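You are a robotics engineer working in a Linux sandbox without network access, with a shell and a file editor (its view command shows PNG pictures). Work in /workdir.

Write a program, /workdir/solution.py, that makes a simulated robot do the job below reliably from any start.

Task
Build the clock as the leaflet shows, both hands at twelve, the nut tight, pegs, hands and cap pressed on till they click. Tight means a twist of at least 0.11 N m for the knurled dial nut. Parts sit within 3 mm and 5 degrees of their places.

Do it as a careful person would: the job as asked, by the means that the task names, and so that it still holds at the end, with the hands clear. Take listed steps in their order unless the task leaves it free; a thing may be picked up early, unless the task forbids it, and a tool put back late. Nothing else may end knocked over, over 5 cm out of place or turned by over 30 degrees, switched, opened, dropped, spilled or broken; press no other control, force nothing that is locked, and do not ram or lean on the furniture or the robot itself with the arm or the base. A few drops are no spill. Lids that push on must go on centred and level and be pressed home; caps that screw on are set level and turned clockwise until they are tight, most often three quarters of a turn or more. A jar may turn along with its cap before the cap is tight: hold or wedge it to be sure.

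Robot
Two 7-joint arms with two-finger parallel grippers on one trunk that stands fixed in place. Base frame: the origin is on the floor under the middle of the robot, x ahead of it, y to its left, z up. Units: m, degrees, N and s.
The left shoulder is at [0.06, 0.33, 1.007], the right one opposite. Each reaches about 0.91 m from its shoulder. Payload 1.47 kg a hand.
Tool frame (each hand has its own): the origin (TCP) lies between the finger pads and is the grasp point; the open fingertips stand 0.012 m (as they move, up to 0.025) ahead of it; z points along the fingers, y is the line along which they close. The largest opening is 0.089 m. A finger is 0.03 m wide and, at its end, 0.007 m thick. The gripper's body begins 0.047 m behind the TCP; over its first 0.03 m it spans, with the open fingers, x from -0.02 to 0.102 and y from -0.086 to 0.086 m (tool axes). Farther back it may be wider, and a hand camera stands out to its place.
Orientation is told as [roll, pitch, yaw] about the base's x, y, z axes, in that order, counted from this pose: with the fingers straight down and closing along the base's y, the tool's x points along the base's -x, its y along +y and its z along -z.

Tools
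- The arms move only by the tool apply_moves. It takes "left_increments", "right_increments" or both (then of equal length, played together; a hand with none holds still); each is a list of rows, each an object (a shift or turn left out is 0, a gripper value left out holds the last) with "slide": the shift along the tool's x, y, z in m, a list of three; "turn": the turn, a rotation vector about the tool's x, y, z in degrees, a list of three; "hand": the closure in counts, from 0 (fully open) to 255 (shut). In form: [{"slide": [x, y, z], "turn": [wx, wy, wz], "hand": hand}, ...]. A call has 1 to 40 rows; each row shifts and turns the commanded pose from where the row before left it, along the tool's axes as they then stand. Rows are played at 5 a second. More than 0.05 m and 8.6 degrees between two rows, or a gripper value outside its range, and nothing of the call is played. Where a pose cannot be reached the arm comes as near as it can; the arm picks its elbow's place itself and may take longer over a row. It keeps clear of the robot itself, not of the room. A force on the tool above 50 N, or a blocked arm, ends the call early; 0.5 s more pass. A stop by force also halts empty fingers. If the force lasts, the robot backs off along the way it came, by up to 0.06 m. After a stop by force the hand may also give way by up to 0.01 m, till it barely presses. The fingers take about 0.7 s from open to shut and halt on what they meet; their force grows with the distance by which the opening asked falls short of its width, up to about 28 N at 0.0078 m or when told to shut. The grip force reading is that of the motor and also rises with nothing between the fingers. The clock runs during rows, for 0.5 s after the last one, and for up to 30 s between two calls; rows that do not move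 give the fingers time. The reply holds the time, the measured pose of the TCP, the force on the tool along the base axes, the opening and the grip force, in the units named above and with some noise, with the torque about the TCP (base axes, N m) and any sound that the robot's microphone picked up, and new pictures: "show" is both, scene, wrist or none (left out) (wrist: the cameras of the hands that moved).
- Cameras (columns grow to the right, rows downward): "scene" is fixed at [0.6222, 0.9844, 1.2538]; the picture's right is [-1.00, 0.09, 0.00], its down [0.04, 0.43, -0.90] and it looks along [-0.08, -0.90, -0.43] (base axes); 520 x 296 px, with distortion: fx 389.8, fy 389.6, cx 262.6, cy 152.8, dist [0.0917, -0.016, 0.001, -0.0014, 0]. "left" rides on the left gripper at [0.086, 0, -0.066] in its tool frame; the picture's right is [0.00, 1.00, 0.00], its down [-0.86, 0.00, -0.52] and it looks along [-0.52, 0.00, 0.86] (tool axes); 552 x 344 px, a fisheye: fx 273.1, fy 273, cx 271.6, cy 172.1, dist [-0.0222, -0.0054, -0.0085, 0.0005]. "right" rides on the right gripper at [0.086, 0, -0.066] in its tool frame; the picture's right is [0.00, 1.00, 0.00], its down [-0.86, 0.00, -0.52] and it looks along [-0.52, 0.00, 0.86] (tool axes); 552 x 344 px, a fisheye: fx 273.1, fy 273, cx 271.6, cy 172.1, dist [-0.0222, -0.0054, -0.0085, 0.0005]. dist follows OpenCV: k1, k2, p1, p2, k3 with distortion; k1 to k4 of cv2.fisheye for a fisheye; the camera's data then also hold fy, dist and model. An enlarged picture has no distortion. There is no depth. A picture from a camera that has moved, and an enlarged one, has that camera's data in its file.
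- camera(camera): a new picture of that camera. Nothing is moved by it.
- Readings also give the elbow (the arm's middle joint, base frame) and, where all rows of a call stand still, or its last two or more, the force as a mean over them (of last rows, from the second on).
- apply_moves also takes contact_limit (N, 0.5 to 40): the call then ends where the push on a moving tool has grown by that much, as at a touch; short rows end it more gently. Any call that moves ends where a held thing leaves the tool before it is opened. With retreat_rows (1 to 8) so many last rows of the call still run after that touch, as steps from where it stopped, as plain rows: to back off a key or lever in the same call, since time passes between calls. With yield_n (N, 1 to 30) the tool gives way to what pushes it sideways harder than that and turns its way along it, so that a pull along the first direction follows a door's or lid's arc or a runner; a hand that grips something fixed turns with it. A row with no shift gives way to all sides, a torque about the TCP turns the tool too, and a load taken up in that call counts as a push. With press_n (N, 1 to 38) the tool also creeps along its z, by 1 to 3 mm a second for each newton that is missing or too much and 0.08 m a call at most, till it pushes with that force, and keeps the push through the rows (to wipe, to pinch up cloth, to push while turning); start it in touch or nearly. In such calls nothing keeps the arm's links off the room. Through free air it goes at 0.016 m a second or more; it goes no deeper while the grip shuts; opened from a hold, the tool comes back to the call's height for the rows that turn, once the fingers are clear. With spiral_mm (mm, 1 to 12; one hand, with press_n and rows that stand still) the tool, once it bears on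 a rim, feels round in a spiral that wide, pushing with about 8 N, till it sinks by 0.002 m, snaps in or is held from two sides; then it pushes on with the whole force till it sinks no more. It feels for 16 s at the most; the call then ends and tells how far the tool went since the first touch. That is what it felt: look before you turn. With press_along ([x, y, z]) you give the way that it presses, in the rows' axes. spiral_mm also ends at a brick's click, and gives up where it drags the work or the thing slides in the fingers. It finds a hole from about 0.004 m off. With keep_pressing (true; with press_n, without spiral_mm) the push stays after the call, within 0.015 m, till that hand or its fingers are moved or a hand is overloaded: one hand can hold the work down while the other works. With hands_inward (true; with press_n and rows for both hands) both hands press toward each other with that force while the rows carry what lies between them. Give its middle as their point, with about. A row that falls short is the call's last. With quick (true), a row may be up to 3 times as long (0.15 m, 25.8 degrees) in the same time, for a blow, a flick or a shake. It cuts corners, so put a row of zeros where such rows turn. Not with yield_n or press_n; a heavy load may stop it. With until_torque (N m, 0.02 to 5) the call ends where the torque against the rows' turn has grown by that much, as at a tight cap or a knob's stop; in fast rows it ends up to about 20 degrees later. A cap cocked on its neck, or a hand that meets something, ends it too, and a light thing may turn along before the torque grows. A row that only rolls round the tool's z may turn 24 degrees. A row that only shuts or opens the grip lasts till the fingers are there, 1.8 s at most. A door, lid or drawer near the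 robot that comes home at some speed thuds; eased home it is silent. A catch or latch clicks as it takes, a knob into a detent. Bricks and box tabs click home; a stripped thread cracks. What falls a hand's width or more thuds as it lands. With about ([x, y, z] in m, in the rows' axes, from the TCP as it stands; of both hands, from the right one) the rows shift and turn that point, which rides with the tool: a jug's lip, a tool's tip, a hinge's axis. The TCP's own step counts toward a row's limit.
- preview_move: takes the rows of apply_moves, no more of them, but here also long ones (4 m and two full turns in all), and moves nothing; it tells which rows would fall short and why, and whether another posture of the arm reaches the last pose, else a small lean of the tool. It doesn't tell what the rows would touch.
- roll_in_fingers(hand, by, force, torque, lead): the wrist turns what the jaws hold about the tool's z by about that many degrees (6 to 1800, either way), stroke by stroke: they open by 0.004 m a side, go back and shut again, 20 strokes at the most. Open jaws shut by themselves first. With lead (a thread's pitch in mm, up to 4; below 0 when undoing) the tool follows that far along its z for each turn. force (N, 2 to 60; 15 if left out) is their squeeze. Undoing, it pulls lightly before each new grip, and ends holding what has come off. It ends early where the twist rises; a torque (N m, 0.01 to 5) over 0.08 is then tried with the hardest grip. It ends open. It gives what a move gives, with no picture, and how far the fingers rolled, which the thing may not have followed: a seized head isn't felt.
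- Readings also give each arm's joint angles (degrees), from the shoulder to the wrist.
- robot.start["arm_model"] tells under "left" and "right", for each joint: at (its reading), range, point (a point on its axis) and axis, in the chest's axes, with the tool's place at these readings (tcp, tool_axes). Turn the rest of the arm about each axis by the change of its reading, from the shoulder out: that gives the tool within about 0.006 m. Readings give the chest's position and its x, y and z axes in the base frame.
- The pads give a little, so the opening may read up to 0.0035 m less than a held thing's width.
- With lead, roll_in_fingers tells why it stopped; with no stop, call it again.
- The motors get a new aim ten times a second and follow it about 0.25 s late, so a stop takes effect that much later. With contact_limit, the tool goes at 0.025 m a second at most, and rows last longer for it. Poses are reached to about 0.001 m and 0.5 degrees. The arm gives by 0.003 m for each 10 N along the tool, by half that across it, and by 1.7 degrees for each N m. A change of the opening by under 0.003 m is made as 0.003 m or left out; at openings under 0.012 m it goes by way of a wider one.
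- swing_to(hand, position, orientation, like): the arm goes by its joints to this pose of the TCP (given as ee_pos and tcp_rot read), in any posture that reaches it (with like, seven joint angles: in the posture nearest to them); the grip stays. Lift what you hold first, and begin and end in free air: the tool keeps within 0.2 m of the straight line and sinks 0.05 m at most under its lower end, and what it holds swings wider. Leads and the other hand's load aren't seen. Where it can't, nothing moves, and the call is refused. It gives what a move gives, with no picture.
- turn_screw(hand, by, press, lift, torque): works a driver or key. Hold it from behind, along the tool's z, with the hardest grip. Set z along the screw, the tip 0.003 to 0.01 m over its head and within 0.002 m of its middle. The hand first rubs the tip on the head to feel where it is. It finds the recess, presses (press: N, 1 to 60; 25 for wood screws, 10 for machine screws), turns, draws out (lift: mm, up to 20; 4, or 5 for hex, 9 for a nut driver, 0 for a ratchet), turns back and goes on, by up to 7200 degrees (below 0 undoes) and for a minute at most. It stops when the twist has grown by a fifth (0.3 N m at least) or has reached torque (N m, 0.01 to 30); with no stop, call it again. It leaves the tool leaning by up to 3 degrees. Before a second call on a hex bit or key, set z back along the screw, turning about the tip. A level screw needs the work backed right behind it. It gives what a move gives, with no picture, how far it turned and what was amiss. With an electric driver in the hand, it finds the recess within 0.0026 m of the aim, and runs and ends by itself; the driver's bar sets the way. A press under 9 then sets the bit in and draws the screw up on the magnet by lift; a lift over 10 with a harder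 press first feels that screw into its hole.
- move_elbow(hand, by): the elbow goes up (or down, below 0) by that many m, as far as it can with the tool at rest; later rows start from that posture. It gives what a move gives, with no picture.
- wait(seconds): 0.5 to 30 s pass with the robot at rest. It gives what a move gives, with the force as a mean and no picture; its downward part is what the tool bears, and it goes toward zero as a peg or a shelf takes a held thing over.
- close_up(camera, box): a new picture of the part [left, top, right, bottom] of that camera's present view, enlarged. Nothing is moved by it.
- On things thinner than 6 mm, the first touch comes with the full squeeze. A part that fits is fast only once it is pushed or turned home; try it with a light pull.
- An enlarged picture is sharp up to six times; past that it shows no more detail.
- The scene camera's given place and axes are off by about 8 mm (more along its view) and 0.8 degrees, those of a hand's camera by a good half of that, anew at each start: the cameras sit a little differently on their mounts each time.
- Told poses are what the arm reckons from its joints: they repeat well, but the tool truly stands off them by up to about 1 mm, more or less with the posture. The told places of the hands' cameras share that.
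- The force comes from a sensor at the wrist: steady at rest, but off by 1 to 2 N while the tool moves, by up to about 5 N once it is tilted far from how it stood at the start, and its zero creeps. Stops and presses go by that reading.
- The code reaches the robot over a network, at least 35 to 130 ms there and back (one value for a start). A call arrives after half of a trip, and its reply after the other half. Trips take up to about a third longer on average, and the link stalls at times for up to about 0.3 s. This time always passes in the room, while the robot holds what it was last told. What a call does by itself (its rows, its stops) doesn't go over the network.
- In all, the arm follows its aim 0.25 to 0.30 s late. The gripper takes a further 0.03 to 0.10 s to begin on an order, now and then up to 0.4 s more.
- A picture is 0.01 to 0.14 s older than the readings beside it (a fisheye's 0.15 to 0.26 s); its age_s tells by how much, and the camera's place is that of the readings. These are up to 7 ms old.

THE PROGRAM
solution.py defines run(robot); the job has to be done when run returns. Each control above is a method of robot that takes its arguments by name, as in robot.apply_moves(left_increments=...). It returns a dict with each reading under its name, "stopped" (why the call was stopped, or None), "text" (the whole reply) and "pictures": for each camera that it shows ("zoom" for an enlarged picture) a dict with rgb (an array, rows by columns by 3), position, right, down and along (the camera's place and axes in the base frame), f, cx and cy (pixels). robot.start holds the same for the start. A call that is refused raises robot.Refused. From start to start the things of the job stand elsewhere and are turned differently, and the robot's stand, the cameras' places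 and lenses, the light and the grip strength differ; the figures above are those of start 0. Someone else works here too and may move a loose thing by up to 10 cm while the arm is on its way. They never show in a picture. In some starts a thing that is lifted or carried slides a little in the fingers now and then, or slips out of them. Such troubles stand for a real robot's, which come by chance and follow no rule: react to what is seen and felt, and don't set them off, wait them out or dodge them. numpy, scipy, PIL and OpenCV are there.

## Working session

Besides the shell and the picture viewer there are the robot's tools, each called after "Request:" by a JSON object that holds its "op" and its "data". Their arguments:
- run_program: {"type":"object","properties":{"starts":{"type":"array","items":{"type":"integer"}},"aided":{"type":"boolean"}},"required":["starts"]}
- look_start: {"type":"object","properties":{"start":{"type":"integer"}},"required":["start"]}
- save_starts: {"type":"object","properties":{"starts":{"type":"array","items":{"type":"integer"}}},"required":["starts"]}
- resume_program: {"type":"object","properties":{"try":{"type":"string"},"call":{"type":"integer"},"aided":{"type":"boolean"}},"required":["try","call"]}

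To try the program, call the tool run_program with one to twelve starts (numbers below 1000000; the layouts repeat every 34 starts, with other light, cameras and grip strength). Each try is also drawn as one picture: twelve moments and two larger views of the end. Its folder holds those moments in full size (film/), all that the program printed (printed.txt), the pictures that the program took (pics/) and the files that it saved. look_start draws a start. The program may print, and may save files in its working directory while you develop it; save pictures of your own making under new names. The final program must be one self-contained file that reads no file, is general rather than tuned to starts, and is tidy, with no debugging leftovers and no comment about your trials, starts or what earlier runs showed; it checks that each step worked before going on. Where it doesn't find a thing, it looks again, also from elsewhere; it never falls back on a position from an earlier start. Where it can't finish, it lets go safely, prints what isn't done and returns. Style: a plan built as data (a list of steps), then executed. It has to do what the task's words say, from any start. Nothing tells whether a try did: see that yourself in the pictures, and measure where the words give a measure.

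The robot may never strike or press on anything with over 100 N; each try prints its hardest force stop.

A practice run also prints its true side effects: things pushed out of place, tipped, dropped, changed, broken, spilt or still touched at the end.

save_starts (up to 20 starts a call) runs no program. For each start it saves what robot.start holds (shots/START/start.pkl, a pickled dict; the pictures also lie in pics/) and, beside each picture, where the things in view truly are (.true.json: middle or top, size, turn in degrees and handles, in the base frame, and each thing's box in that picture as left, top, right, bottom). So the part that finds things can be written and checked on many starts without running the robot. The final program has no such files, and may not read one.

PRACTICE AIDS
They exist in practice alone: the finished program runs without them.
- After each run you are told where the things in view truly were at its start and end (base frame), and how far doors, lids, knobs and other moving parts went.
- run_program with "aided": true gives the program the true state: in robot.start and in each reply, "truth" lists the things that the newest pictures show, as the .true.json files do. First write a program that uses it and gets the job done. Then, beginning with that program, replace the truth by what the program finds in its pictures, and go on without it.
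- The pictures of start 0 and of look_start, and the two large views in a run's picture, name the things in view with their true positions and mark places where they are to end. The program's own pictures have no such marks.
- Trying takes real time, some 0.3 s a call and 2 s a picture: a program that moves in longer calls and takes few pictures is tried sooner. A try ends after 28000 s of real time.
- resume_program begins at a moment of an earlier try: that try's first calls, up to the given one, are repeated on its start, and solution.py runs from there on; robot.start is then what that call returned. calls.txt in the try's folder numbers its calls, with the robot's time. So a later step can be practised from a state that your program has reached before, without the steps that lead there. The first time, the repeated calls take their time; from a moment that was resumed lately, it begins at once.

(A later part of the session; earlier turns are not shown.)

View /workdir/v/a.png

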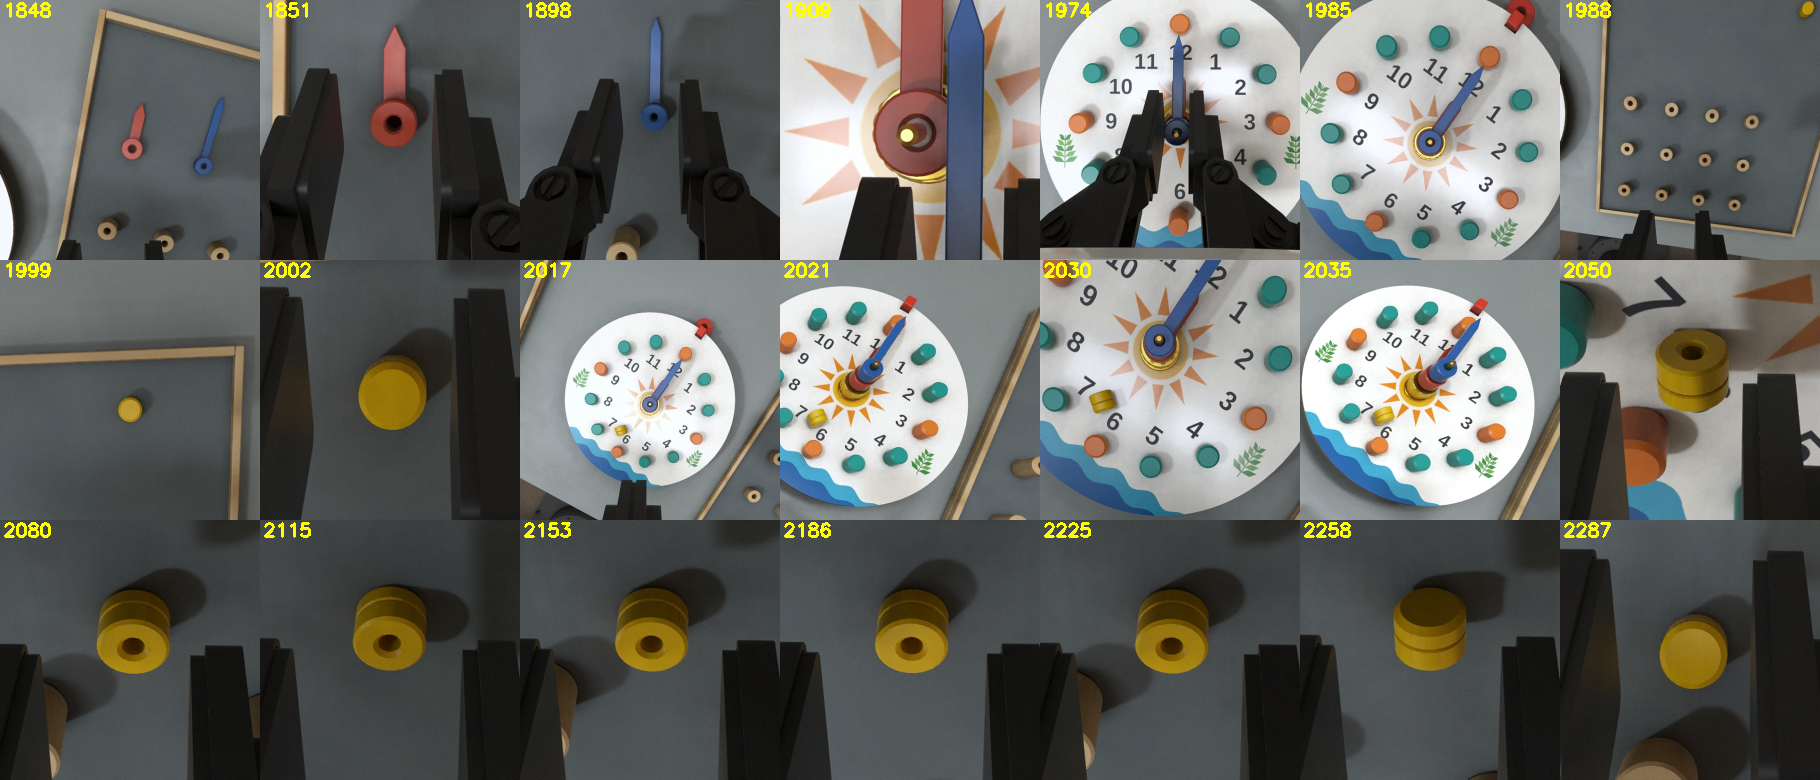

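Request:
{"op": "run_program", "data": {"starts": [30,31,32,33,54,57,60,61,62,63]}}

```text
start 30: the program ran to its end; ended at 2307 s after 1727 calls; force stops 0; side effects: none; picture: runs/073_start30/film.png
truly, at the start (base frame, m): clock case middle [0.669, -0.051, 0.758], turned -91.0 degrees; clock movement middle [0.585, 0.187, 0.775], turned -98.0 degrees; printed clock dial middle [0.738, 0.247, 0.784], turned -98.0 degrees; rubber washer middle [0.586, 0.277, 0.757], turned -98.0 degrees; brass washer middle [0.596, 0.351, 0.757], turned -98.0 degrees; teal hour peg middle [0.512, -0.273, 0.753], turned -162.0 degrees; teal hour peg middle [0.515, -0.405, 0.753], turned 94.0 degrees; orange hour peg middle [0.608, -0.326, 0.753], turned -154.0 degrees; teal hour peg middle [0.583, -0.149, 0.747], turned -166.0 degrees; teal hour peg middle [0.518, -0.207, 0.753], turned 116.0 degrees; orange hour peg middle [0.656, -0.202, 0.753], turned -124.0 degrees; teal hour peg middle [0.576, -0.271, 0.76], turned -95.0 degrees; teal hour peg middle [0.566, -0.37, 0.76], turned -95.0 degrees; orange hour peg middle [0.621, -0.375, 0.76], turned -95.0 degrees; teal hour peg middle [0.634, -0.26, 0.753], turned -146.0 degrees; teal hour peg middle [0.665, -0.346, 0.753], turned 78.0 degrees
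truly, at the end (base frame, m): clock case middle [0.665, -0.05, 0.758], turned -93.0 degrees; clock movement middle [0.652, -0.049, 0.776], turned -93.0 degrees; printed clock dial middle [0.646, -0.049, 0.768], turned -93.0 degrees; rubber washer middle [0.646, -0.049, 0.765], turned -126.0 degrees; brass washer middle [0.645, -0.049, 0.771], turned -151.0 degrees; teal hour peg middle [0.592, -0.014, 0.768], turned 80.0 degrees; teal hour peg middle [0.617, 0.008, 0.769], turned -59.0 degrees; orange hour peg middle [0.642, -0.113, 0.768], turned -49.0 degrees; teal hour peg middle [0.675, -0.106, 0.768], turned 133.0 degrees; teal hour peg middle [0.681, 0.005, 0.768], turned 117.0 degrees; orange hour peg middle [0.582, -0.045, 0.769], turned 15.0 degrees; teal hour peg middle [0.7, -0.084, 0.769], turned -82.0 degrees; teal hour peg middle [0.703, -0.02, 0.768], turned -63.0 degrees; orange hour peg middle [0.65, 0.015, 0.768], turned -63.0 degrees; teal hour peg middle [0.589, -0.078, 0.768], turned -25.0 degrees; teal hour peg middle [0.611, -0.102, 0.768], turned -3.0 degrees
The clock is built.

start 31: the program ran to its end; ended at 3184 s after 2156 calls; force stops 0; side effects: none; picture: runs/073_start31/film.png
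truly, at the start (base frame, m): clock case middle [0.703, 0.102, 0.75], turned -90.0 degrees; clock movement middle [0.574, 0.393, 0.767], turned -96.0 degrees; printed clock dial middle [0.725, 0.458, 0.776], turned -96.0 degrees; rubber washer middle [0.573, 0.482, 0.749], turned -102.0 degrees; brass washer middle [0.579, 0.557, 0.749], turned -96.0 degrees; teal hour peg middle [0.616, -0.168, 0.745], turned 97.0 degrees; teal hour peg middle [0.603, -0.239, 0.745], turned 110.0 degrees; orange hour peg middle [0.653, -0.161, 0.752], turned -88.0 degrees; teal hour peg middle [0.66, 0.014, 0.739], turned -124.0 degrees; teal hour peg middle [0.583, -0.04, 0.745], turned -120.0 degrees; orange hour peg middle [0.7, -0.026, 0.746], turned -25.0 degrees; teal hour peg middle [0.63, -0.125, 0.745], turned 80.0 degrees; teal hour peg middle [0.655, -0.211, 0.752], turned -88.0 degrees; orange hour peg middle [0.706, -0.264, 0.745], turned 29.0 degrees; teal hour peg middle [0.684, -0.125, 0.745], turned 3.0 degrees; teal hour peg middle [0.707, -0.159, 0.752], turned -88.0 degrees
truly, at the end (base frame, m): clock case middle [0.697, 0.103, 0.75], turned -90.0 degrees; clock movement middle [0.684, 0.103, 0.768], turned -91.0 degrees; printed clock dial middle [0.677, 0.103, 0.76], turned -91.0 degrees; rubber washer middle [0.679, 0.103, 0.757], turned -137.0 degrees; brass washer middle [0.678, 0.104, 0.763], turned -135.0 degrees; teal hour peg middle [0.647, 0.159, 0.76], turned -5.0 degrees; teal hour peg middle [0.71, 0.158, 0.761], turned -3.0 degrees; orange hour peg middle [0.742, 0.103, 0.76], turned -72.0 degrees; teal hour peg middle [0.733, 0.071, 0.761], turned 105.0 degrees; teal hour peg middle [0.733, 0.135, 0.76], turned -5.0 degrees; orange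 hour peg middle [0.677, 0.04, 0.76], turned -36.0 degrees; teal hour peg middle [0.623, 0.135, 0.76], turned -7.0 degrees; teal hour peg middle [0.646, 0.048, 0.76], turned -64.0 degrees; orange hour peg middle [0.614, 0.104, 0.76], turned -148.0 degrees; teal hour peg middle [0.623, 0.072, 0.76], turned -13.0 degrees; teal hour peg middle [0.709, 0.048, 0.761], turned -70.0 degrees
  trouble: stopped in row 3 (right hand): the held thing left the tool; the commanded pose is now the measured one
  trouble: stopped (right hand): the held thing left the tool; the commanded pose is now the measured one
  trouble: stopped (left hand): the held thing left the tool; the commanded pose is now the measured one
  trouble: stopped in row 4 (right hand): the held thing left the tool; the commanded pose is now the measured one
  trouble: the teal peg does not go into place
  trouble: stopped in row 3 (right hand): the held thing left the tool; the commanded pose is now the measured one
The clock is built.

start 32: the program ran to its end; ended at 2372 s after 1757 calls; force stops 0; side effects: none; picture: runs/073_start32/film.png
truly, at the start (base frame, m): clock case middle [0.698, 0.008, 0.758], turned -82.0 degrees; clock movement middle [0.607, 0.261, 0.775], turned -86.0 degrees; printed clock dial middle [0.743, 0.348, 0.784], turned -86.0 degrees; rubber washer middle [0.591, 0.347, 0.757], turned -86.0 degrees; brass washer middle [0.586, 0.421, 0.757], turned -86.0 degrees; teal hour peg middle [0.581, -0.259, 0.761], turned -91.0 degrees; teal hour peg middle [0.592, -0.298, 0.754], turned 108.0 degrees; orange hour peg middle [0.635, -0.26, 0.761], turned -91.0 degrees; teal hour peg middle [0.637, -0.162, 0.761], turned -91.0 degrees; teal hour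 peg middle [0.615, -0.089, 0.748], turned -91.0 degrees; orange hour peg middle [0.67, -0.149, 0.754], turned 46.0 degrees; teal hour peg middle [0.636, -0.211, 0.761], turned -91.0 degrees; teal hour peg middle [0.637, -0.336, 0.754], turned -3.0 degrees; orange hour peg middle [0.688, -0.31, 0.761], turned -91.0 degrees; teal hour peg middle [0.69, -0.212, 0.761], turned -91.0 degrees; teal hour peg middle [0.685, -0.244, 0.754], turned -8.0 degrees
truly, at the end (base frame, m): clock case middle [0.687, 0.009, 0.758], turned -78.0 degrees; clock movement middle [0.675, 0.006, 0.776], turned -78.0 degrees; printed clock dial middle [0.669, 0.005, 0.768], turned -78.0 degrees; rubber washer middle [0.67, 0.005, 0.765], turned -53.0 degrees; brass washer middle [0.668, 0.005, 0.771], turned -127.0 degrees; teal hour peg middle [0.649, -0.054, 0.769], turned -70.0 degrees; teal hour peg middle [0.627, 0.052, 0.769], turned -35.0 degrees; orange hour peg middle [0.682, -0.056, 0.769], turned -72.0 degrees; teal hour peg middle [0.622, -0.036, 0.769], turned -80.0 degrees; teal hour peg middle [0.728, -0.014, 0.769], turned -93.0 degrees; orange hour peg middle [0.656, 0.067, 0.769], turned 4.0 degrees; teal hour peg middle [0.609, 0.025, 0.769], turned -66.0 degrees; teal hour peg middle [0.688, 0.065, 0.769], turned 31.0 degrees; orange hour peg middle [0.73, 0.018, 0.768], turned -62.0 degrees; teal hour peg middle [0.711, -0.041, 0.769], turned -75.0 degrees; teal hour peg middle [0.716, 0.047, 0.769], turned -168.0 degrees
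  trouble: stopped in row 4 (right hand): the held thing left the tool; the commanded pose is now the measured one
  trouble: stopped in row 4 (right hand): the held thing left the tool; the commanded pose is now the measured one
  trouble: stopped in row 5 (right hand): the held thing left the tool; the commanded pose is now the measured one
The clock is built.

start 33: the program ran to its end; ended at 2253 s after 1638 calls; force stops 0; side effects: none; picture: runs/073_start33/film.png
truly, at the start (base frame, m): clock case middle [0.727, 0.105, 0.749], turned -91.0 degrees; clock movement middle [0.605, 0.333, 0.766], turned -88.0 degrees; printed clock dial middle [0.745, 0.418, 0.775], turned -88.0 degrees; rubber washer middle [0.591, 0.421, 0.748], turned -88.0 degrees; brass washer middle [0.588, 0.496, 0.748], turned -88.0 degrees; teal hour peg middle [0.527, -0.148, 0.738], turned -123.0 degrees; teal hour peg middle [0.605, -0.231, 0.744], turned 80.0 degrees; orange hour peg middle [0.654, -0.154, 0.751], turned -90.0 degrees; teal hour peg middle [0.654, -0.055, 0.751], turned -90.0 degrees; teal hour peg middle [0.544, -0.037, 0.739], turned 58.0 degrees; orange hour peg middle [0.709, -0.055, 0.751], turned -90.0 degrees; teal hour peg middle [0.659, -0.122, 0.744], turned 177.0 degrees; teal hour peg middle [0.689, -0.239, 0.744], turned 127.0 degrees; orange hour peg middle [0.716, -0.186, 0.744], turned -110.0 degrees; teal hour peg middle [0.709, -0.104, 0.751], turned -90.0 degrees; teal hour peg middle [0.709, -0.154, 0.751], turned -90.0 degrees
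truly, at the end (base frame, m): clock case middle [0.722, 0.103, 0.749], turned -91.0 degrees; clock movement middle [0.709, 0.103, 0.767], turned -91.0 degrees; printed clock dial middle [0.703, 0.103, 0.759], turned -91.0 degrees; rubber washer middle [0.703, 0.104, 0.756], turned -90.0 degrees; brass washer middle [0.703, 0.104, 0.762], turned -126.0 degrees; teal hour peg middle [0.649, 0.136, 0.759], turned 153.0 degrees; teal hour peg middle [0.648, 0.073, 0.759], turned -22.0 degrees; orange hour peg middle [0.702, 0.04, 0.759], turned -76.0 degrees; teal hour peg middle [0.759, 0.134, 0.76], turned -82.0 degrees; teal hour peg middle [0.673, 0.159, 0.759], turned 2.0 degrees; orange hour peg middle [0.767, 0.102, 0.759], turned -87.0 degrees; teal hour peg middle [0.736, 0.158, 0.759], turned -34.0 degrees; teal hour peg middle [0.67, 0.049, 0.759], turned -24.0 degrees; orange hour peg middle [0.64, 0.105, 0.759], turned -18.0 degrees; teal hour peg middle [0.734, 0.048, 0.759], turned -80.0 degrees; teal hour peg middle [0.757, 0.071, 0.759], turned -74.0 degrees
The clock is built.

start 54: the program ran to its end; ended at 4420 s after 3320 calls; force stops 0; side effects: none; picture: runs/073_start54/film.png
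truly, at the start (base frame, m): clock case middle [0.687, 0.008, 0.752], turned -91.0 degrees; clock movement middle [0.579, 0.245, 0.768], turned -84.0 degrees; printed clock dial middle [0.705, 0.332, 0.777], turned -84.0 degrees; rubber washer middle [0.561, 0.327, 0.752], turned -84.0 degrees; brass washer middle [0.554, 0.396, 0.751], turned -84.0 degrees; teal hour peg middle [0.573, -0.237, 0.755], turned -92.0 degrees; teal hour peg middle [0.555, -0.318, 0.748], turned 109.0 degrees; orange hour peg middle [0.633, -0.224, 0.748], turned -75.0 degrees; teal hour peg middle [0.612, -0.138, 0.748], turned 94.0 degrees; teal hour peg middle [0.527, -0.176, 0.743], turned 169.0 degrees; orange hour peg middle [0.659, -0.1, 0.743], turned 65.0 degrees; teal hour peg middle [0.626, -0.192, 0.755], turned -92.0 degrees; teal hour peg middle [0.587, -0.316, 0.748], turned 91.0 degrees; orange hour peg middle [0.718, -0.311, 0.748], turned 67.0 degrees; teal hour peg middle [0.69, -0.203, 0.748], turned -37.0 degrees; teal hour peg middle [0.675, -0.241, 0.755], turned -92.0 degrees
truly, at the end (base frame, m): clock case middle [0.68, 0.007, 0.752], turned -92.0 degrees; clock movement middle [0.668, 0.007, 0.769], turned -92.0 degrees; printed clock dial middle [0.662, 0.008, 0.762], turned -92.0 degrees; rubber washer middle [0.663, 0.007, 0.759], turned -105.0 degrees; brass washer middle [0.662, 0.008, 0.764], turned -122.0 degrees; teal hour peg middle [0.69, -0.045, 0.763], turned -78.0 degrees; teal hour peg middle [0.715, 0.036, 0.762], turned -36.0 degrees; orange hour peg middle [0.603, 0.01, 0.762], turned -40.0 degrees; teal hour peg middle [0.612, 0.039, 0.762], turned -15.0 degrees; teal hour peg middle [0.634, 0.06, 0.762], turned -125.0 degrees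; orange hour peg middle [0.722, 0.006, 0.762], turned -38.0 degrees; teal hour peg middle [0.631, -0.043, 0.762], turned -80.0 degrees; teal hour peg middle [0.694, 0.058, 0.762], turned 137.0 degrees; orange hour peg middle [0.66, -0.052, 0.762], turned -23.0 degrees; teal hour peg middle [0.61, -0.02, 0.762], turned -24.0 degrees; teal hour peg middle [0.713, -0.024, 0.762], turned -75.0 degrees
  trouble: stopped in row 4 (right hand): the held thing left the tool; the commanded pose is now the measured one
  trouble: stopped (right hand): the held thing left the tool; the commanded pose is now the measured one
  trouble: no cap is found
  trouble: no cap is found
  trouble: no cap is found
  trouble: no cap is found
  trouble: no cap is found
  trouble: no cap is found
  trouble: no cap is found
  trouble: no cap is found
  trouble: no cap is found
  trouble: no cap is found
  trouble: no cap is found
Not done: press the cap on

start 57: the program ran to its end; ended at 2451 s after 1668 calls; force stops 0; side effects: none; picture: runs/073_start57/film.png
truly, at the start (base frame, m): clock case middle [0.715, -0.057, 0.761], turned -86.0 degrees; clock movement middle [0.618, 0.213, 0.777], turned -85.0 degrees; printed clock dial middle [0.749, 0.3, 0.785], turned -85.0 degrees; rubber washer middle [0.601, 0.298, 0.76], turned -85.0 degrees; brass washer middle [0.595, 0.369, 0.76], turned -85.0 degrees; teal hour peg middle [0.589, -0.367, 0.751], turned -171.0 degrees; teal hour peg middle [0.584, -0.408, 0.751], turned 178.0 degrees; orange hour peg middle [0.683, -0.301, 0.763], turned -86.0 degrees; teal hour peg middle [0.663, -0.186, 0.756], turned -79.0 degrees; teal hour peg middle [0.624, -0.21, 0.763], turned -86.0 degrees; orange hour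 peg middle [0.729, -0.202, 0.763], turned -86.0 degrees; teal hour peg middle [0.642, -0.28, 0.756], turned -157.0 degrees; teal hour peg middle [0.698, -0.358, 0.756], turned 177.0 degrees; orange hour peg middle [0.729, -0.378, 0.756], turned -64.0 degrees; teal hour peg middle [0.732, -0.25, 0.763], turned -86.0 degrees; teal hour peg middle [0.735, -0.297, 0.763], turned -86.0 degrees
truly, at the end (base frame, m): clock case middle [0.709, -0.056, 0.761], turned -88.0 degrees; clock movement middle [0.696, -0.057, 0.778], turned -88.0 degrees; printed clock dial middle [0.69, -0.057, 0.77], turned -88.0 degrees; rubber washer middle [0.691, -0.057, 0.767], turned -108.0 degrees; brass washer middle [0.69, -0.057, 0.773], turned -120.0 degrees; teal hour peg middle [0.637, -0.029, 0.771], turned -133.0 degrees; teal hour peg middle [0.719, -0.003, 0.771], turned -151.0 degrees; orange hour peg middle [0.751, -0.055, 0.771], turned -67.0 degrees; teal hour peg middle [0.658, -0.006, 0.771], turned 28.0 degrees; teal hour peg middle [0.742, -0.025, 0.771], turned -75.0 degrees; orange hour peg middle [0.688, 0.004, 0.771], turned -68.0 degrees; teal hour peg middle [0.639, -0.09, 0.771], turned -23.0 degrees; teal hour peg middle [0.662, -0.111, 0.771], turned -24.0 degrees; orange hour peg middle [0.693, -0.118, 0.771], turned -48.0 degrees; teal hour peg middle [0.723, -0.109, 0.771], turned -73.0 degrees; teal hour peg middle [0.745, -0.085, 0.771], turned -68.0 degrees
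The clock is built.

start 60: the program ran to its end; ended at 2695 s after 1834 calls; force stops 0; side effects: none; picture: runs/073_start60/film.png
truly, at the start (base frame, m): clock case middle [0.688, -0.057, 0.76], turned -102.0 degrees; clock movement middle [0.622, 0.189, 0.777], turned -93.0 degrees; printed clock dial middle [0.772, 0.261, 0.786], turned -93.0 degrees; rubber washer middle [0.617, 0.281, 0.759], turned -93.0 degrees; brass washer middle [0.621, 0.357, 0.759], turned -93.0 degrees; teal hour peg middle [0.534, -0.297, 0.755], turned -22.0 degrees; teal hour peg middle [0.55, -0.363, 0.762], turned -94.0 degrees; orange hour peg middle [0.633, -0.315, 0.755], turned -135.0 degrees; teal hour peg middle [0.602, -0.206, 0.755], turned -84.0 degrees; teal hour peg middle [0.557, -0.177, 0.756], turned -168.0 degrees; orange hour peg middle [0.688, -0.226, 0.755], turned -36.0 degrees; teal hour peg middle [0.628, -0.253, 0.755], turned 24.0 degrees; teal hour peg middle [0.632, -0.384, 0.755], turned -83.0 degrees; orange hour peg middle [0.666, -0.409, 0.755], turned -89.0 degrees; teal hour peg middle [0.694, -0.268, 0.755], turned -113.0 degrees; teal hour peg middle [0.675, -0.314, 0.755], turned -117.0 degrees
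truly, at the end (base frame, m): clock case middle [0.68, -0.057, 0.76], turned -102.0 degrees; clock movement middle [0.667, -0.054, 0.778], turned -102.0 degrees; printed clock dial middle [0.66, -0.053, 0.77], turned -102.0 degrees; rubber washer middle [0.661, -0.053, 0.767], turned -128.0 degrees; brass washer middle [0.66, -0.053, 0.773], turned -131.0 degrees; teal hour peg middle [0.722, -0.033, 0.77], turned -86.0 degrees; teal hour peg middle [0.709, -0.096, 0.771], turned -72.0 degrees; orange hour peg middle [0.647, -0.116, 0.771], turned -48.0 degrees; teal hour peg middle [0.641, 0.009, 0.771], turned -61.0 degrees; teal hour peg middle [0.704, -0.005, 0.771], turned -17.0 degrees; orange hour peg middle [0.597, -0.039, 0.771], turned -23.0 degrees; teal hour peg middle [0.599, -0.073, 0.771], turned -36.0 degrees; teal hour peg middle [0.613, -0.01, 0.771], turned -42.0 degrees; orange hour peg middle [0.724, -0.066, 0.771], turned -42.0 degrees; teal hour peg middle [0.617, -0.101, 0.771], turned -46.0 degrees; teal hour peg middle [0.681, -0.114, 0.771], turned -23.0 degrees
The clock is built.

start 61: the program ran to its end; ended at 2248 s after 1670 calls; force stops 0; side effects: none; picture: runs/073_start61/film.png
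truly, at the start (base frame, m): clock case middle [0.687, 0.014, 0.753], turned -86.0 degrees; clock movement middle [0.603, 0.295, 0.769], turned -92.0 degrees; printed clock dial middle [0.743, 0.367, 0.778], turned -92.0 degrees; rubber washer middle [0.595, 0.381, 0.752], turned -92.0 degrees; brass washer middle [0.598, 0.453, 0.752], turned -92.0 degrees; teal hour peg middle [0.565, -0.233, 0.756], turned -94.0 degrees; teal hour peg middle [0.506, -0.325, 0.748], turned 151.0 degrees; orange hour peg middle [0.618, -0.236, 0.756], turned -94.0 degrees; teal hour peg middle [0.601, -0.139, 0.749], turned 56.0 degrees; teal hour peg middle [0.506, -0.169, 0.743], turned -66.0 degrees; orange hour peg middle [0.676, -0.144, 0.756], turned -94.0 degrees; teal hour peg middle [0.621, -0.189, 0.756], turned -94.0 degrees; teal hour peg middle [0.583, -0.301, 0.749], turned 164.0 degrees; orange hour peg middle [0.647, -0.271, 0.749], turned -71.0 degrees; teal hour peg middle [0.673, -0.192, 0.756], turned -94.0 degrees; teal hour peg middle [0.67, -0.24, 0.756], turned -94.0 degrees
truly, at the end (base frame, m): clock case middle [0.68, 0.011, 0.753], turned -88.0 degrees; clock movement middle [0.668, 0.01, 0.77], turned -88.0 degrees; printed clock dial middle [0.661, 0.01, 0.763], turned -88.0 degrees; rubber washer middle [0.662, 0.01, 0.76], turned -132.0 degrees; brass washer middle [0.661, 0.01, 0.765], turned -145.0 degrees; teal hour peg middle [0.633, -0.044, 0.763], turned -80.0 degrees; teal hour peg middle [0.629, 0.062, 0.763], turned -171.0 degrees; orange hour peg middle [0.723, 0.012, 0.764], turned -78.0 degrees; teal hour peg middle [0.608, 0.039, 0.763], turned -44.0 degrees; teal hour peg middle [0.714, 0.042, 0.763], turned -12.0 degrees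; orange hour peg middle [0.66, 0.071, 0.763], turned -78.0 degrees; teal hour peg middle [0.61, -0.022, 0.764], turned -78.0 degrees; teal hour peg middle [0.69, 0.064, 0.763], turned 7.0 degrees; orange hour peg middle [0.601, 0.008, 0.764], turned -20.0 degrees; teal hour peg middle [0.694, -0.042, 0.764], turned -79.0 degrees; teal hour peg middle [0.716, -0.019, 0.764], turned -79.0 degrees
  trouble: stopped in row 1 (right hand): the held thing left the tool; the commanded pose is now the measured one
  trouble: stopped in row 3 (right hand): the held thing left the tool; the commanded pose is now the measured one
  trouble: stopped (right hand): the held thing left the tool; the commanded pose is now the measured one
  trouble: the hour hand is not in the fingers
The clock is built.

start 62: the program ran to its end; ended at 4228 s after 2979 calls; force stops 1, the hardest at 50 N; side effects: none; picture: runs/073_start62/film.png
truly, at the start (base frame, m): clock case middle [0.712, -0.062, 0.748], turned -101.0 degrees; clock movement middle [0.595, 0.199, 0.764], turned -88.0 degrees; printed clock dial middle [0.73, 0.28, 0.773], turned -88.0 degrees; rubber washer middle [0.582, 0.285, 0.747], turned -88.0 degrees; brass washer middle [0.579, 0.356, 0.747], turned -88.0 degrees; teal hour peg middle [0.585, -0.34, 0.743], turned -135.0 degrees; teal hour peg middle [0.581, -0.392, 0.743], turned -155.0 degrees; orange hour peg middle [0.659, -0.311, 0.743], turned -167.0 degrees; teal hour peg middle [0.652, -0.234, 0.75], turned -89.0 degrees; teal hour peg middle [0.584, -0.239, 0.743], turned 173.0 degrees; orange hour peg middle [0.753, -0.224, 0.744], turned 105.0 degrees; teal hour peg middle [0.653, -0.282, 0.75], turned -89.0 degrees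; teal hour peg middle [0.625, -0.387, 0.743], turned 90.0 degrees; orange hour peg middle [0.693, -0.375, 0.743], turned 13.0 degrees; teal hour peg middle [0.709, -0.295, 0.743], turned -102.0 degrees; teal hour peg middle [0.706, -0.328, 0.75], turned -89.0 degrees
truly, at the end (base frame, m): clock case middle [0.703, -0.06, 0.748], turned -103.0 degrees; clock movement middle [0.691, -0.057, 0.765], turned -103.0 degrees; printed clock dial middle [0.685, -0.057, 0.757], turned -103.0 degrees; rubber washer middle [0.686, -0.056, 0.754], turned -116.0 degrees; brass washer middle [0.685, -0.056, 0.76], turned -122.0 degrees; teal hour peg middle [0.727, -0.012, 0.758], turned -56.0 degrees; teal hour peg middle [0.627, -0.074, 0.758], turned 5.0 degrees; orange hour peg middle [0.626, -0.043, 0.759], turned -17.0 degrees; teal hour peg middle [0.744, -0.038, 0.758], turned -77.0 degrees; teal hour peg middle [0.668, 0.002, 0.758], turned -28.0 degrees; orange hour peg middle [0.745, -0.07, 0.758], turned 154.0 degrees; teal hour peg middle [0.703, -0.115, 0.758], turned -78.0 degrees; teal hour peg middle [0.641, -0.015, 0.758], turned -41.0 degrees; orange hour peg middle [0.699, 0.003, 0.758], turned 142.0 degrees; teal hour peg middle [0.644, -0.101, 0.758], turned -39.0 degrees; teal hour peg middle [0.73, -0.098, 0.758], turned -79.0 degrees
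  trouble: stopped (right hand): the held thing left the tool; the commanded pose is now the measured one
  trouble: the orange peg does not go into place
  trouble: the orange peg has not clicked
  trouble: the orange peg has not clicked
  trouble: no cap is found
  trouble: no cap is found
  trouble: no cap is found
  trouble: no cap is found
  trouble: no cap is found
  trouble: no cap is found
  trouble: no cap is found
The clock is built.

start 63: the program ran to its end; ended at 2229 s after 1547 calls; force stops 0; side effects: none; picture: runs/073_start63/film.png
truly, at the start (base frame, m): clock case middle [0.74, -0.03, 0.746], turned -83.0 degrees; clock movement middle [0.615, 0.277, 0.762], turned -102.0 degrees; printed clock dial middle [0.761, 0.321, 0.77], turned -102.0 degrees; rubber washer middle [0.622, 0.361, 0.745], turned -102.0 degrees; brass washer middle [0.637, 0.429, 0.745], turned -102.0 degrees; teal hour peg middle [0.614, -0.294, 0.748], turned -90.0 degrees; teal hour peg middle [0.626, -0.362, 0.742], turned 36.0 degrees; orange hour peg middle [0.665, -0.294, 0.748], turned -90.0 degrees; teal hour peg middle [0.666, -0.202, 0.748], turned -90.0 degrees; teal hour peg middle [0.651, -0.149, 0.736], turned 35.0 degrees; orange hour peg middle [0.7, -0.188, 0.747], turned -91.0 degrees; teal hour peg middle [0.665, -0.248, 0.748], turned -90.0 degrees; teal hour peg middle [0.665, -0.341, 0.748], turned -90.0 degrees; orange hour peg middle [0.686, -0.382, 0.742], turned 34.0 degrees; teal hour peg middle [0.693, -0.267, 0.742], turned 13.0 degrees; teal hour peg middle [0.716, -0.295, 0.748], turned -90.0 degrees
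truly, at the end (base frame, m): clock case middle [0.733, -0.029, 0.746], turned -82.0 degrees; clock movement middle [0.72, -0.03, 0.763], turned -82.0 degrees; printed clock dial middle [0.714, -0.032, 0.755], turned -82.0 degrees; rubber washer middle [0.715, -0.031, 0.753], turned -128.0 degrees; brass washer middle [0.714, -0.032, 0.758], turned -138.0 degrees; teal hour peg middle [0.692, -0.086, 0.756], turned -72.0 degrees; teal hour peg middle [0.678, 0.015, 0.756], turned -14.0 degrees; orange hour peg middle [0.723, -0.09, 0.756], turned -74.0 degrees; teal hour peg middle [0.762, 0.005, 0.756], turned -74.0 degrees; teal hour peg middle [0.737, 0.023, 0.756], turned -23.0 degrees; orange hour peg middle [0.707, 0.027, 0.756], turned 168.0 degrees; teal hour peg middle [0.66, -0.009, 0.756], turned -66.0 degrees; teal hour peg middle [0.751, -0.078, 0.756], turned -66.0 degrees; orange hour peg middle [0.656, -0.04, 0.756], turned -18.0 degrees; teal hour peg middle [0.668, -0.068, 0.756], turned -19.0 degrees; teal hour peg middle [0.77, -0.054, 0.756], turned -74.0 degrees
The clock is built.
```

```bash
cd /workdir && cmp solution.py /tmp/final_073.py && echo same && cat dev/ends.py && python dev/ends.py 073 && ls v | head -30 && ls
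```

```text
same
"""ends.py run -> the last whole-clock close-up of each start"""
import sys; sys.path.insert(0,'/workdir/dev')
from load import *
ims=[]
for d in sorted(glob.glob('/workdir/runs/%s_start*'%sys.argv[1]),key=lambda d:int(d.split('start')[1])):
    z=sorted(glob.glob(d+'/pics/*zoom*.png'),key=lambda f:int(os.path.basename(f).split('_')[0]))
    im=cv2.imread(z[-2])[:,:,::-1].copy(); im=cv2.resize(im,(600,600)); cv2.putText(im,d.split('/')[-1],(4,22),0,0.8,(255,255,0),2); ims.append(im)
grid(ims,4,'/workdir/v/a.png',440)
a.png
b.png
c.png
case1.pkl
m1.png
m2.png
dev
pics
runs
shots
solution.py
src
start0
v
```

View /workdir/v/a.png

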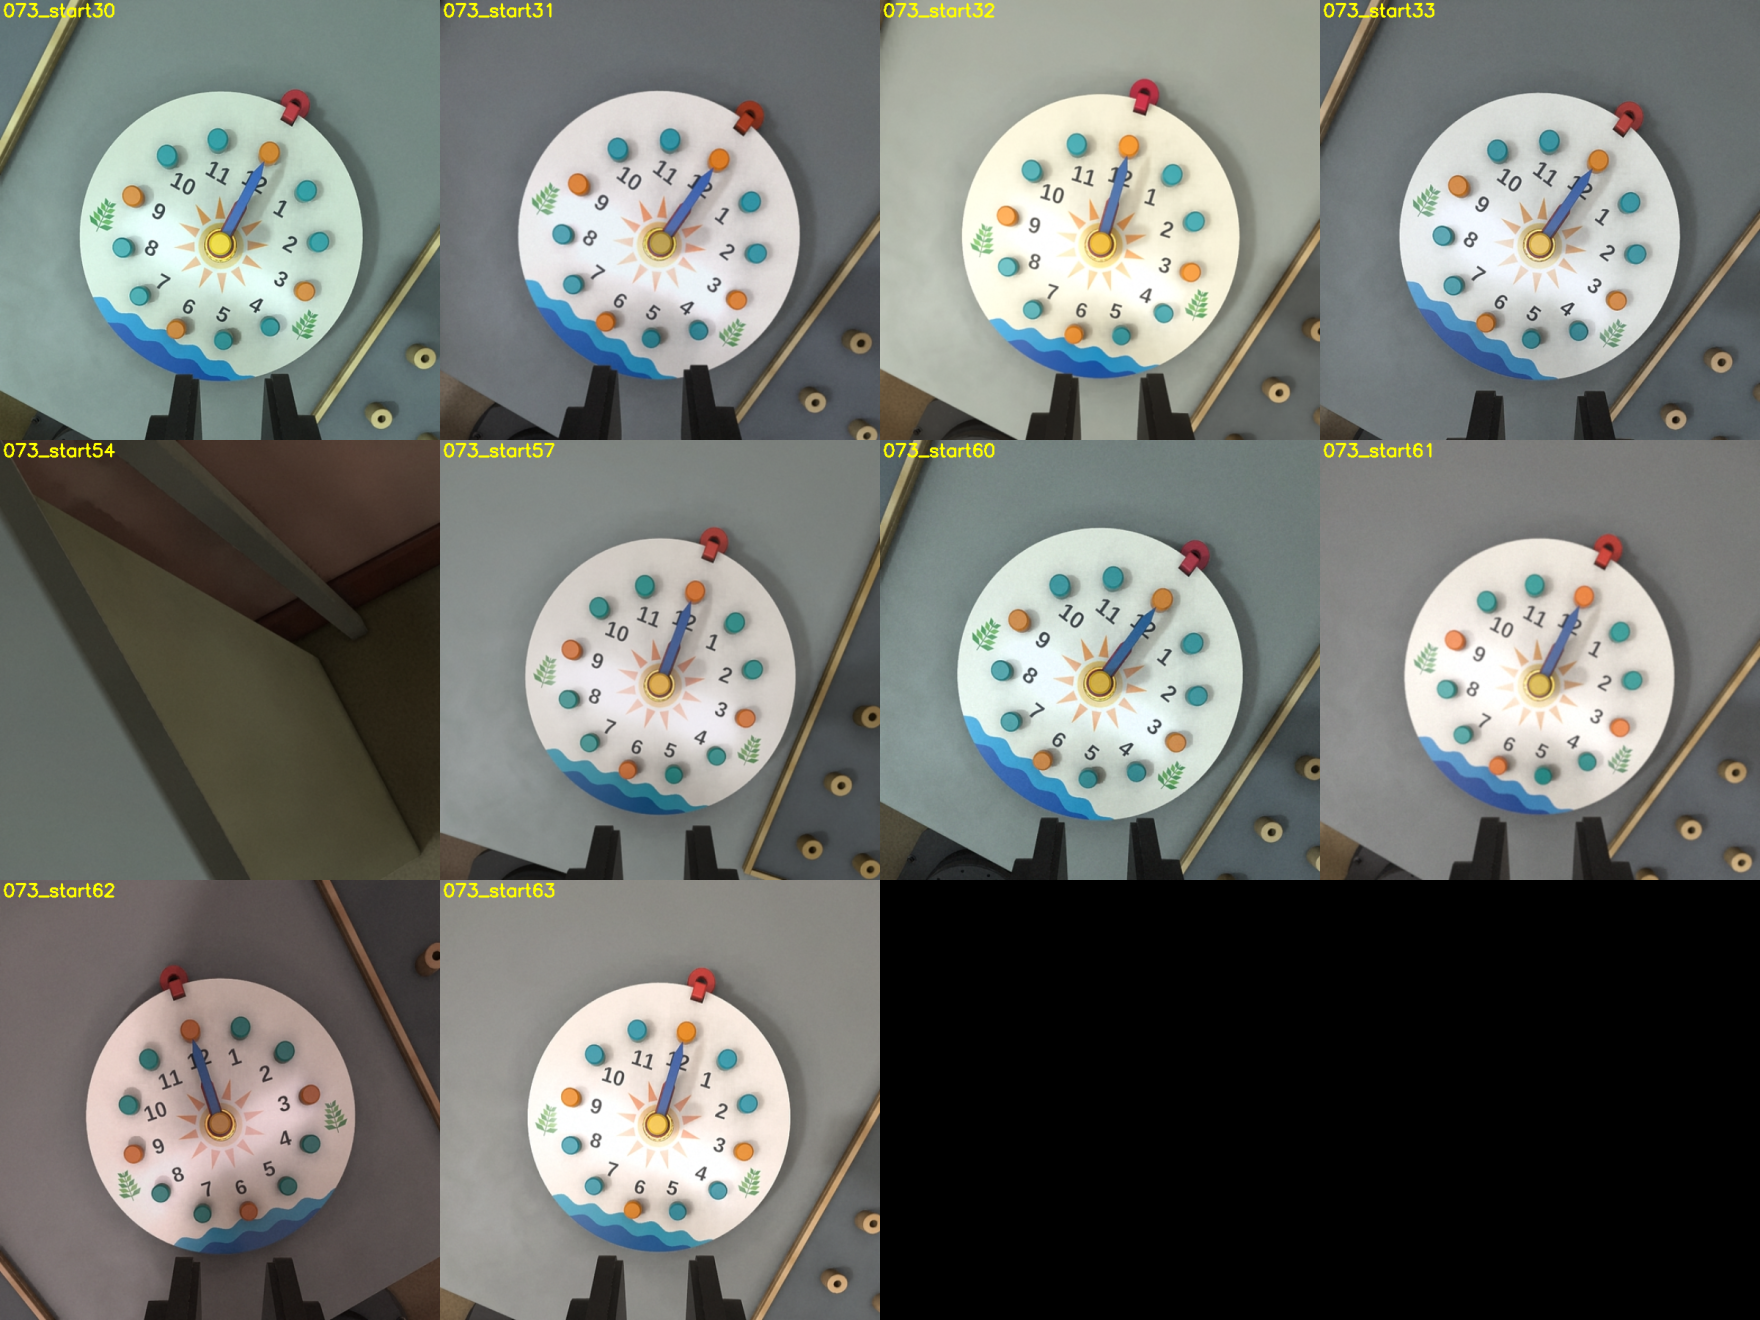

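```bash
cd /workdir && for d in runs/073_start*; do echo "== $d"; sort $d/printed.txt | uniq -c | head -14; done; ls runs/073_start54
```

```text
== runs/073_start30
      1 The clock is built.
== runs/073_start31
      1   trouble: stopped (left hand): the held thing left the tool; the commanded pose is now the measured one
      1   trouble: stopped (right hand): the held thing left the tool; the commanded pose is now the measured one
      2   trouble: stopped in row 3 (right hand): the held thing left the tool; the commanded pose is now the measured one
      1   trouble: stopped in row 4 (right hand): the held thing left the tool; the commanded pose is now the measured one
      1   trouble: the teal peg does not go into place
      1 The clock is built.
== runs/073_start32
      2   trouble: stopped in row 4 (right hand): the held thing left the tool; the commanded pose is now the measured one
      1   trouble: stopped in row 5 (right hand): the held thing left the tool; the commanded pose is now the measured one
      1 The clock is built.
== runs/073_start33
      1 The clock is built.
== runs/073_start54
     11   trouble: no cap is found
      1   trouble: stopped (right hand): the held thing left the tool; the commanded pose is now the measured one
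      1   trouble: stopped in row 4 (right hand): the held thing left the tool; the commanded pose is now the measured one
      1 Not done: press the cap on
== runs/073_start57
      1 The clock is built.
== runs/073_start60
      1 The clock is built.
== runs/073_start61
      1   trouble: stopped (right hand): the held thing left the tool; the commanded pose is now the measured one
      1   trouble: stopped in row 1 (right hand): the held thing left the tool; the commanded pose is now the measured one
      1   trouble: stopped in row 3 (right hand): the held thing left the tool; the commanded pose is now the measured one
      1   trouble: the hour hand is not in the fingers
      1 The clock is built.
== runs/073_start62
      7   trouble: no cap is found
      1   trouble: stopped (right hand): the held thing left the tool; the commanded pose is now the measured one
      1   trouble: the orange peg does not go into place
      2   trouble: the orange peg has not clicked
      1 The clock is built.
== runs/073_start63
      1 The clock is built.
calls.txt
film
film.png
pics
printed.txt
solution.py
```

View /workdir/runs/073_start54/film.png

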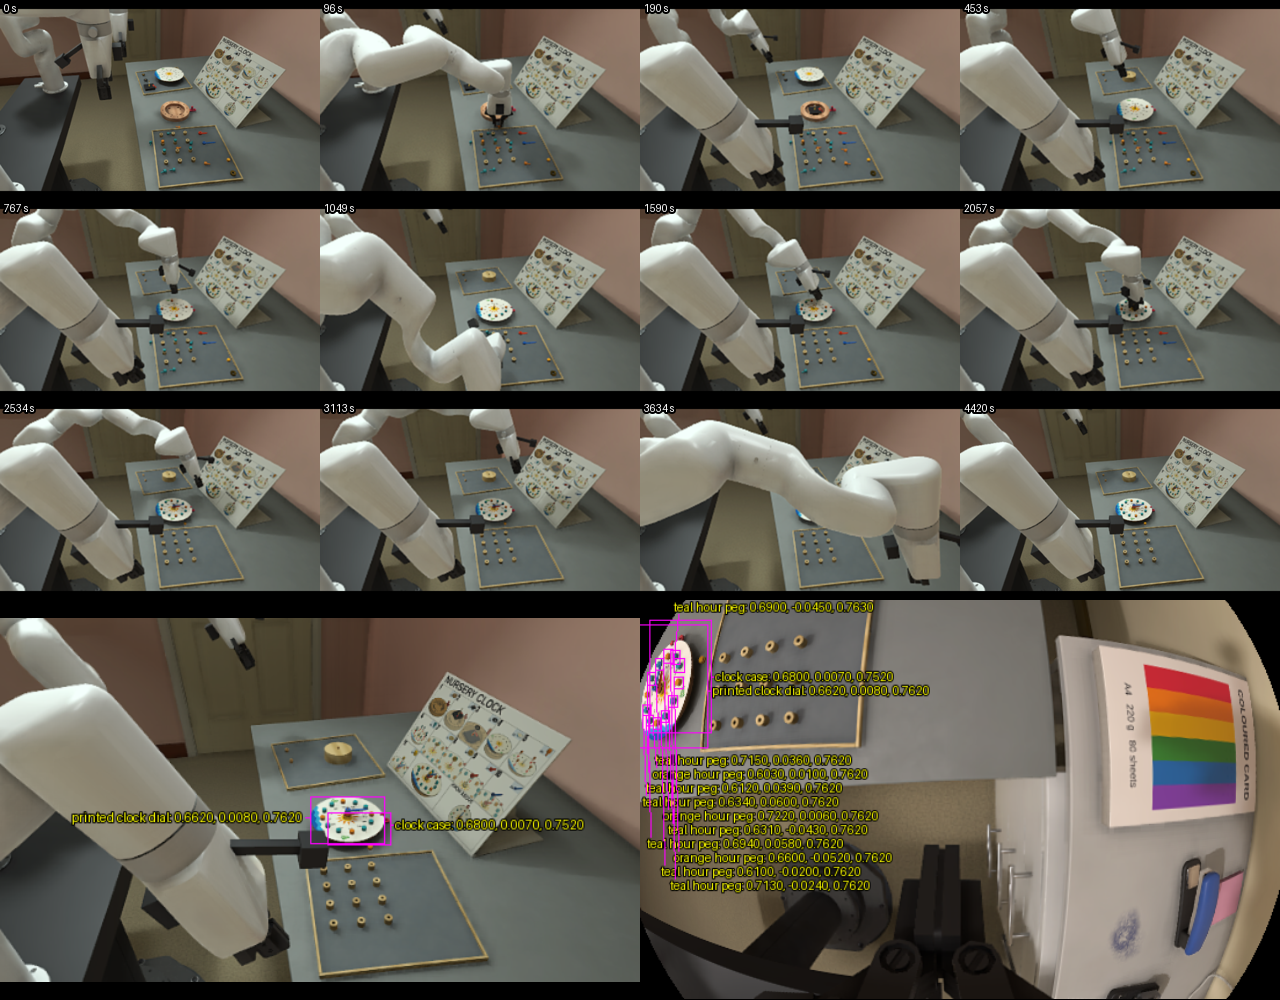

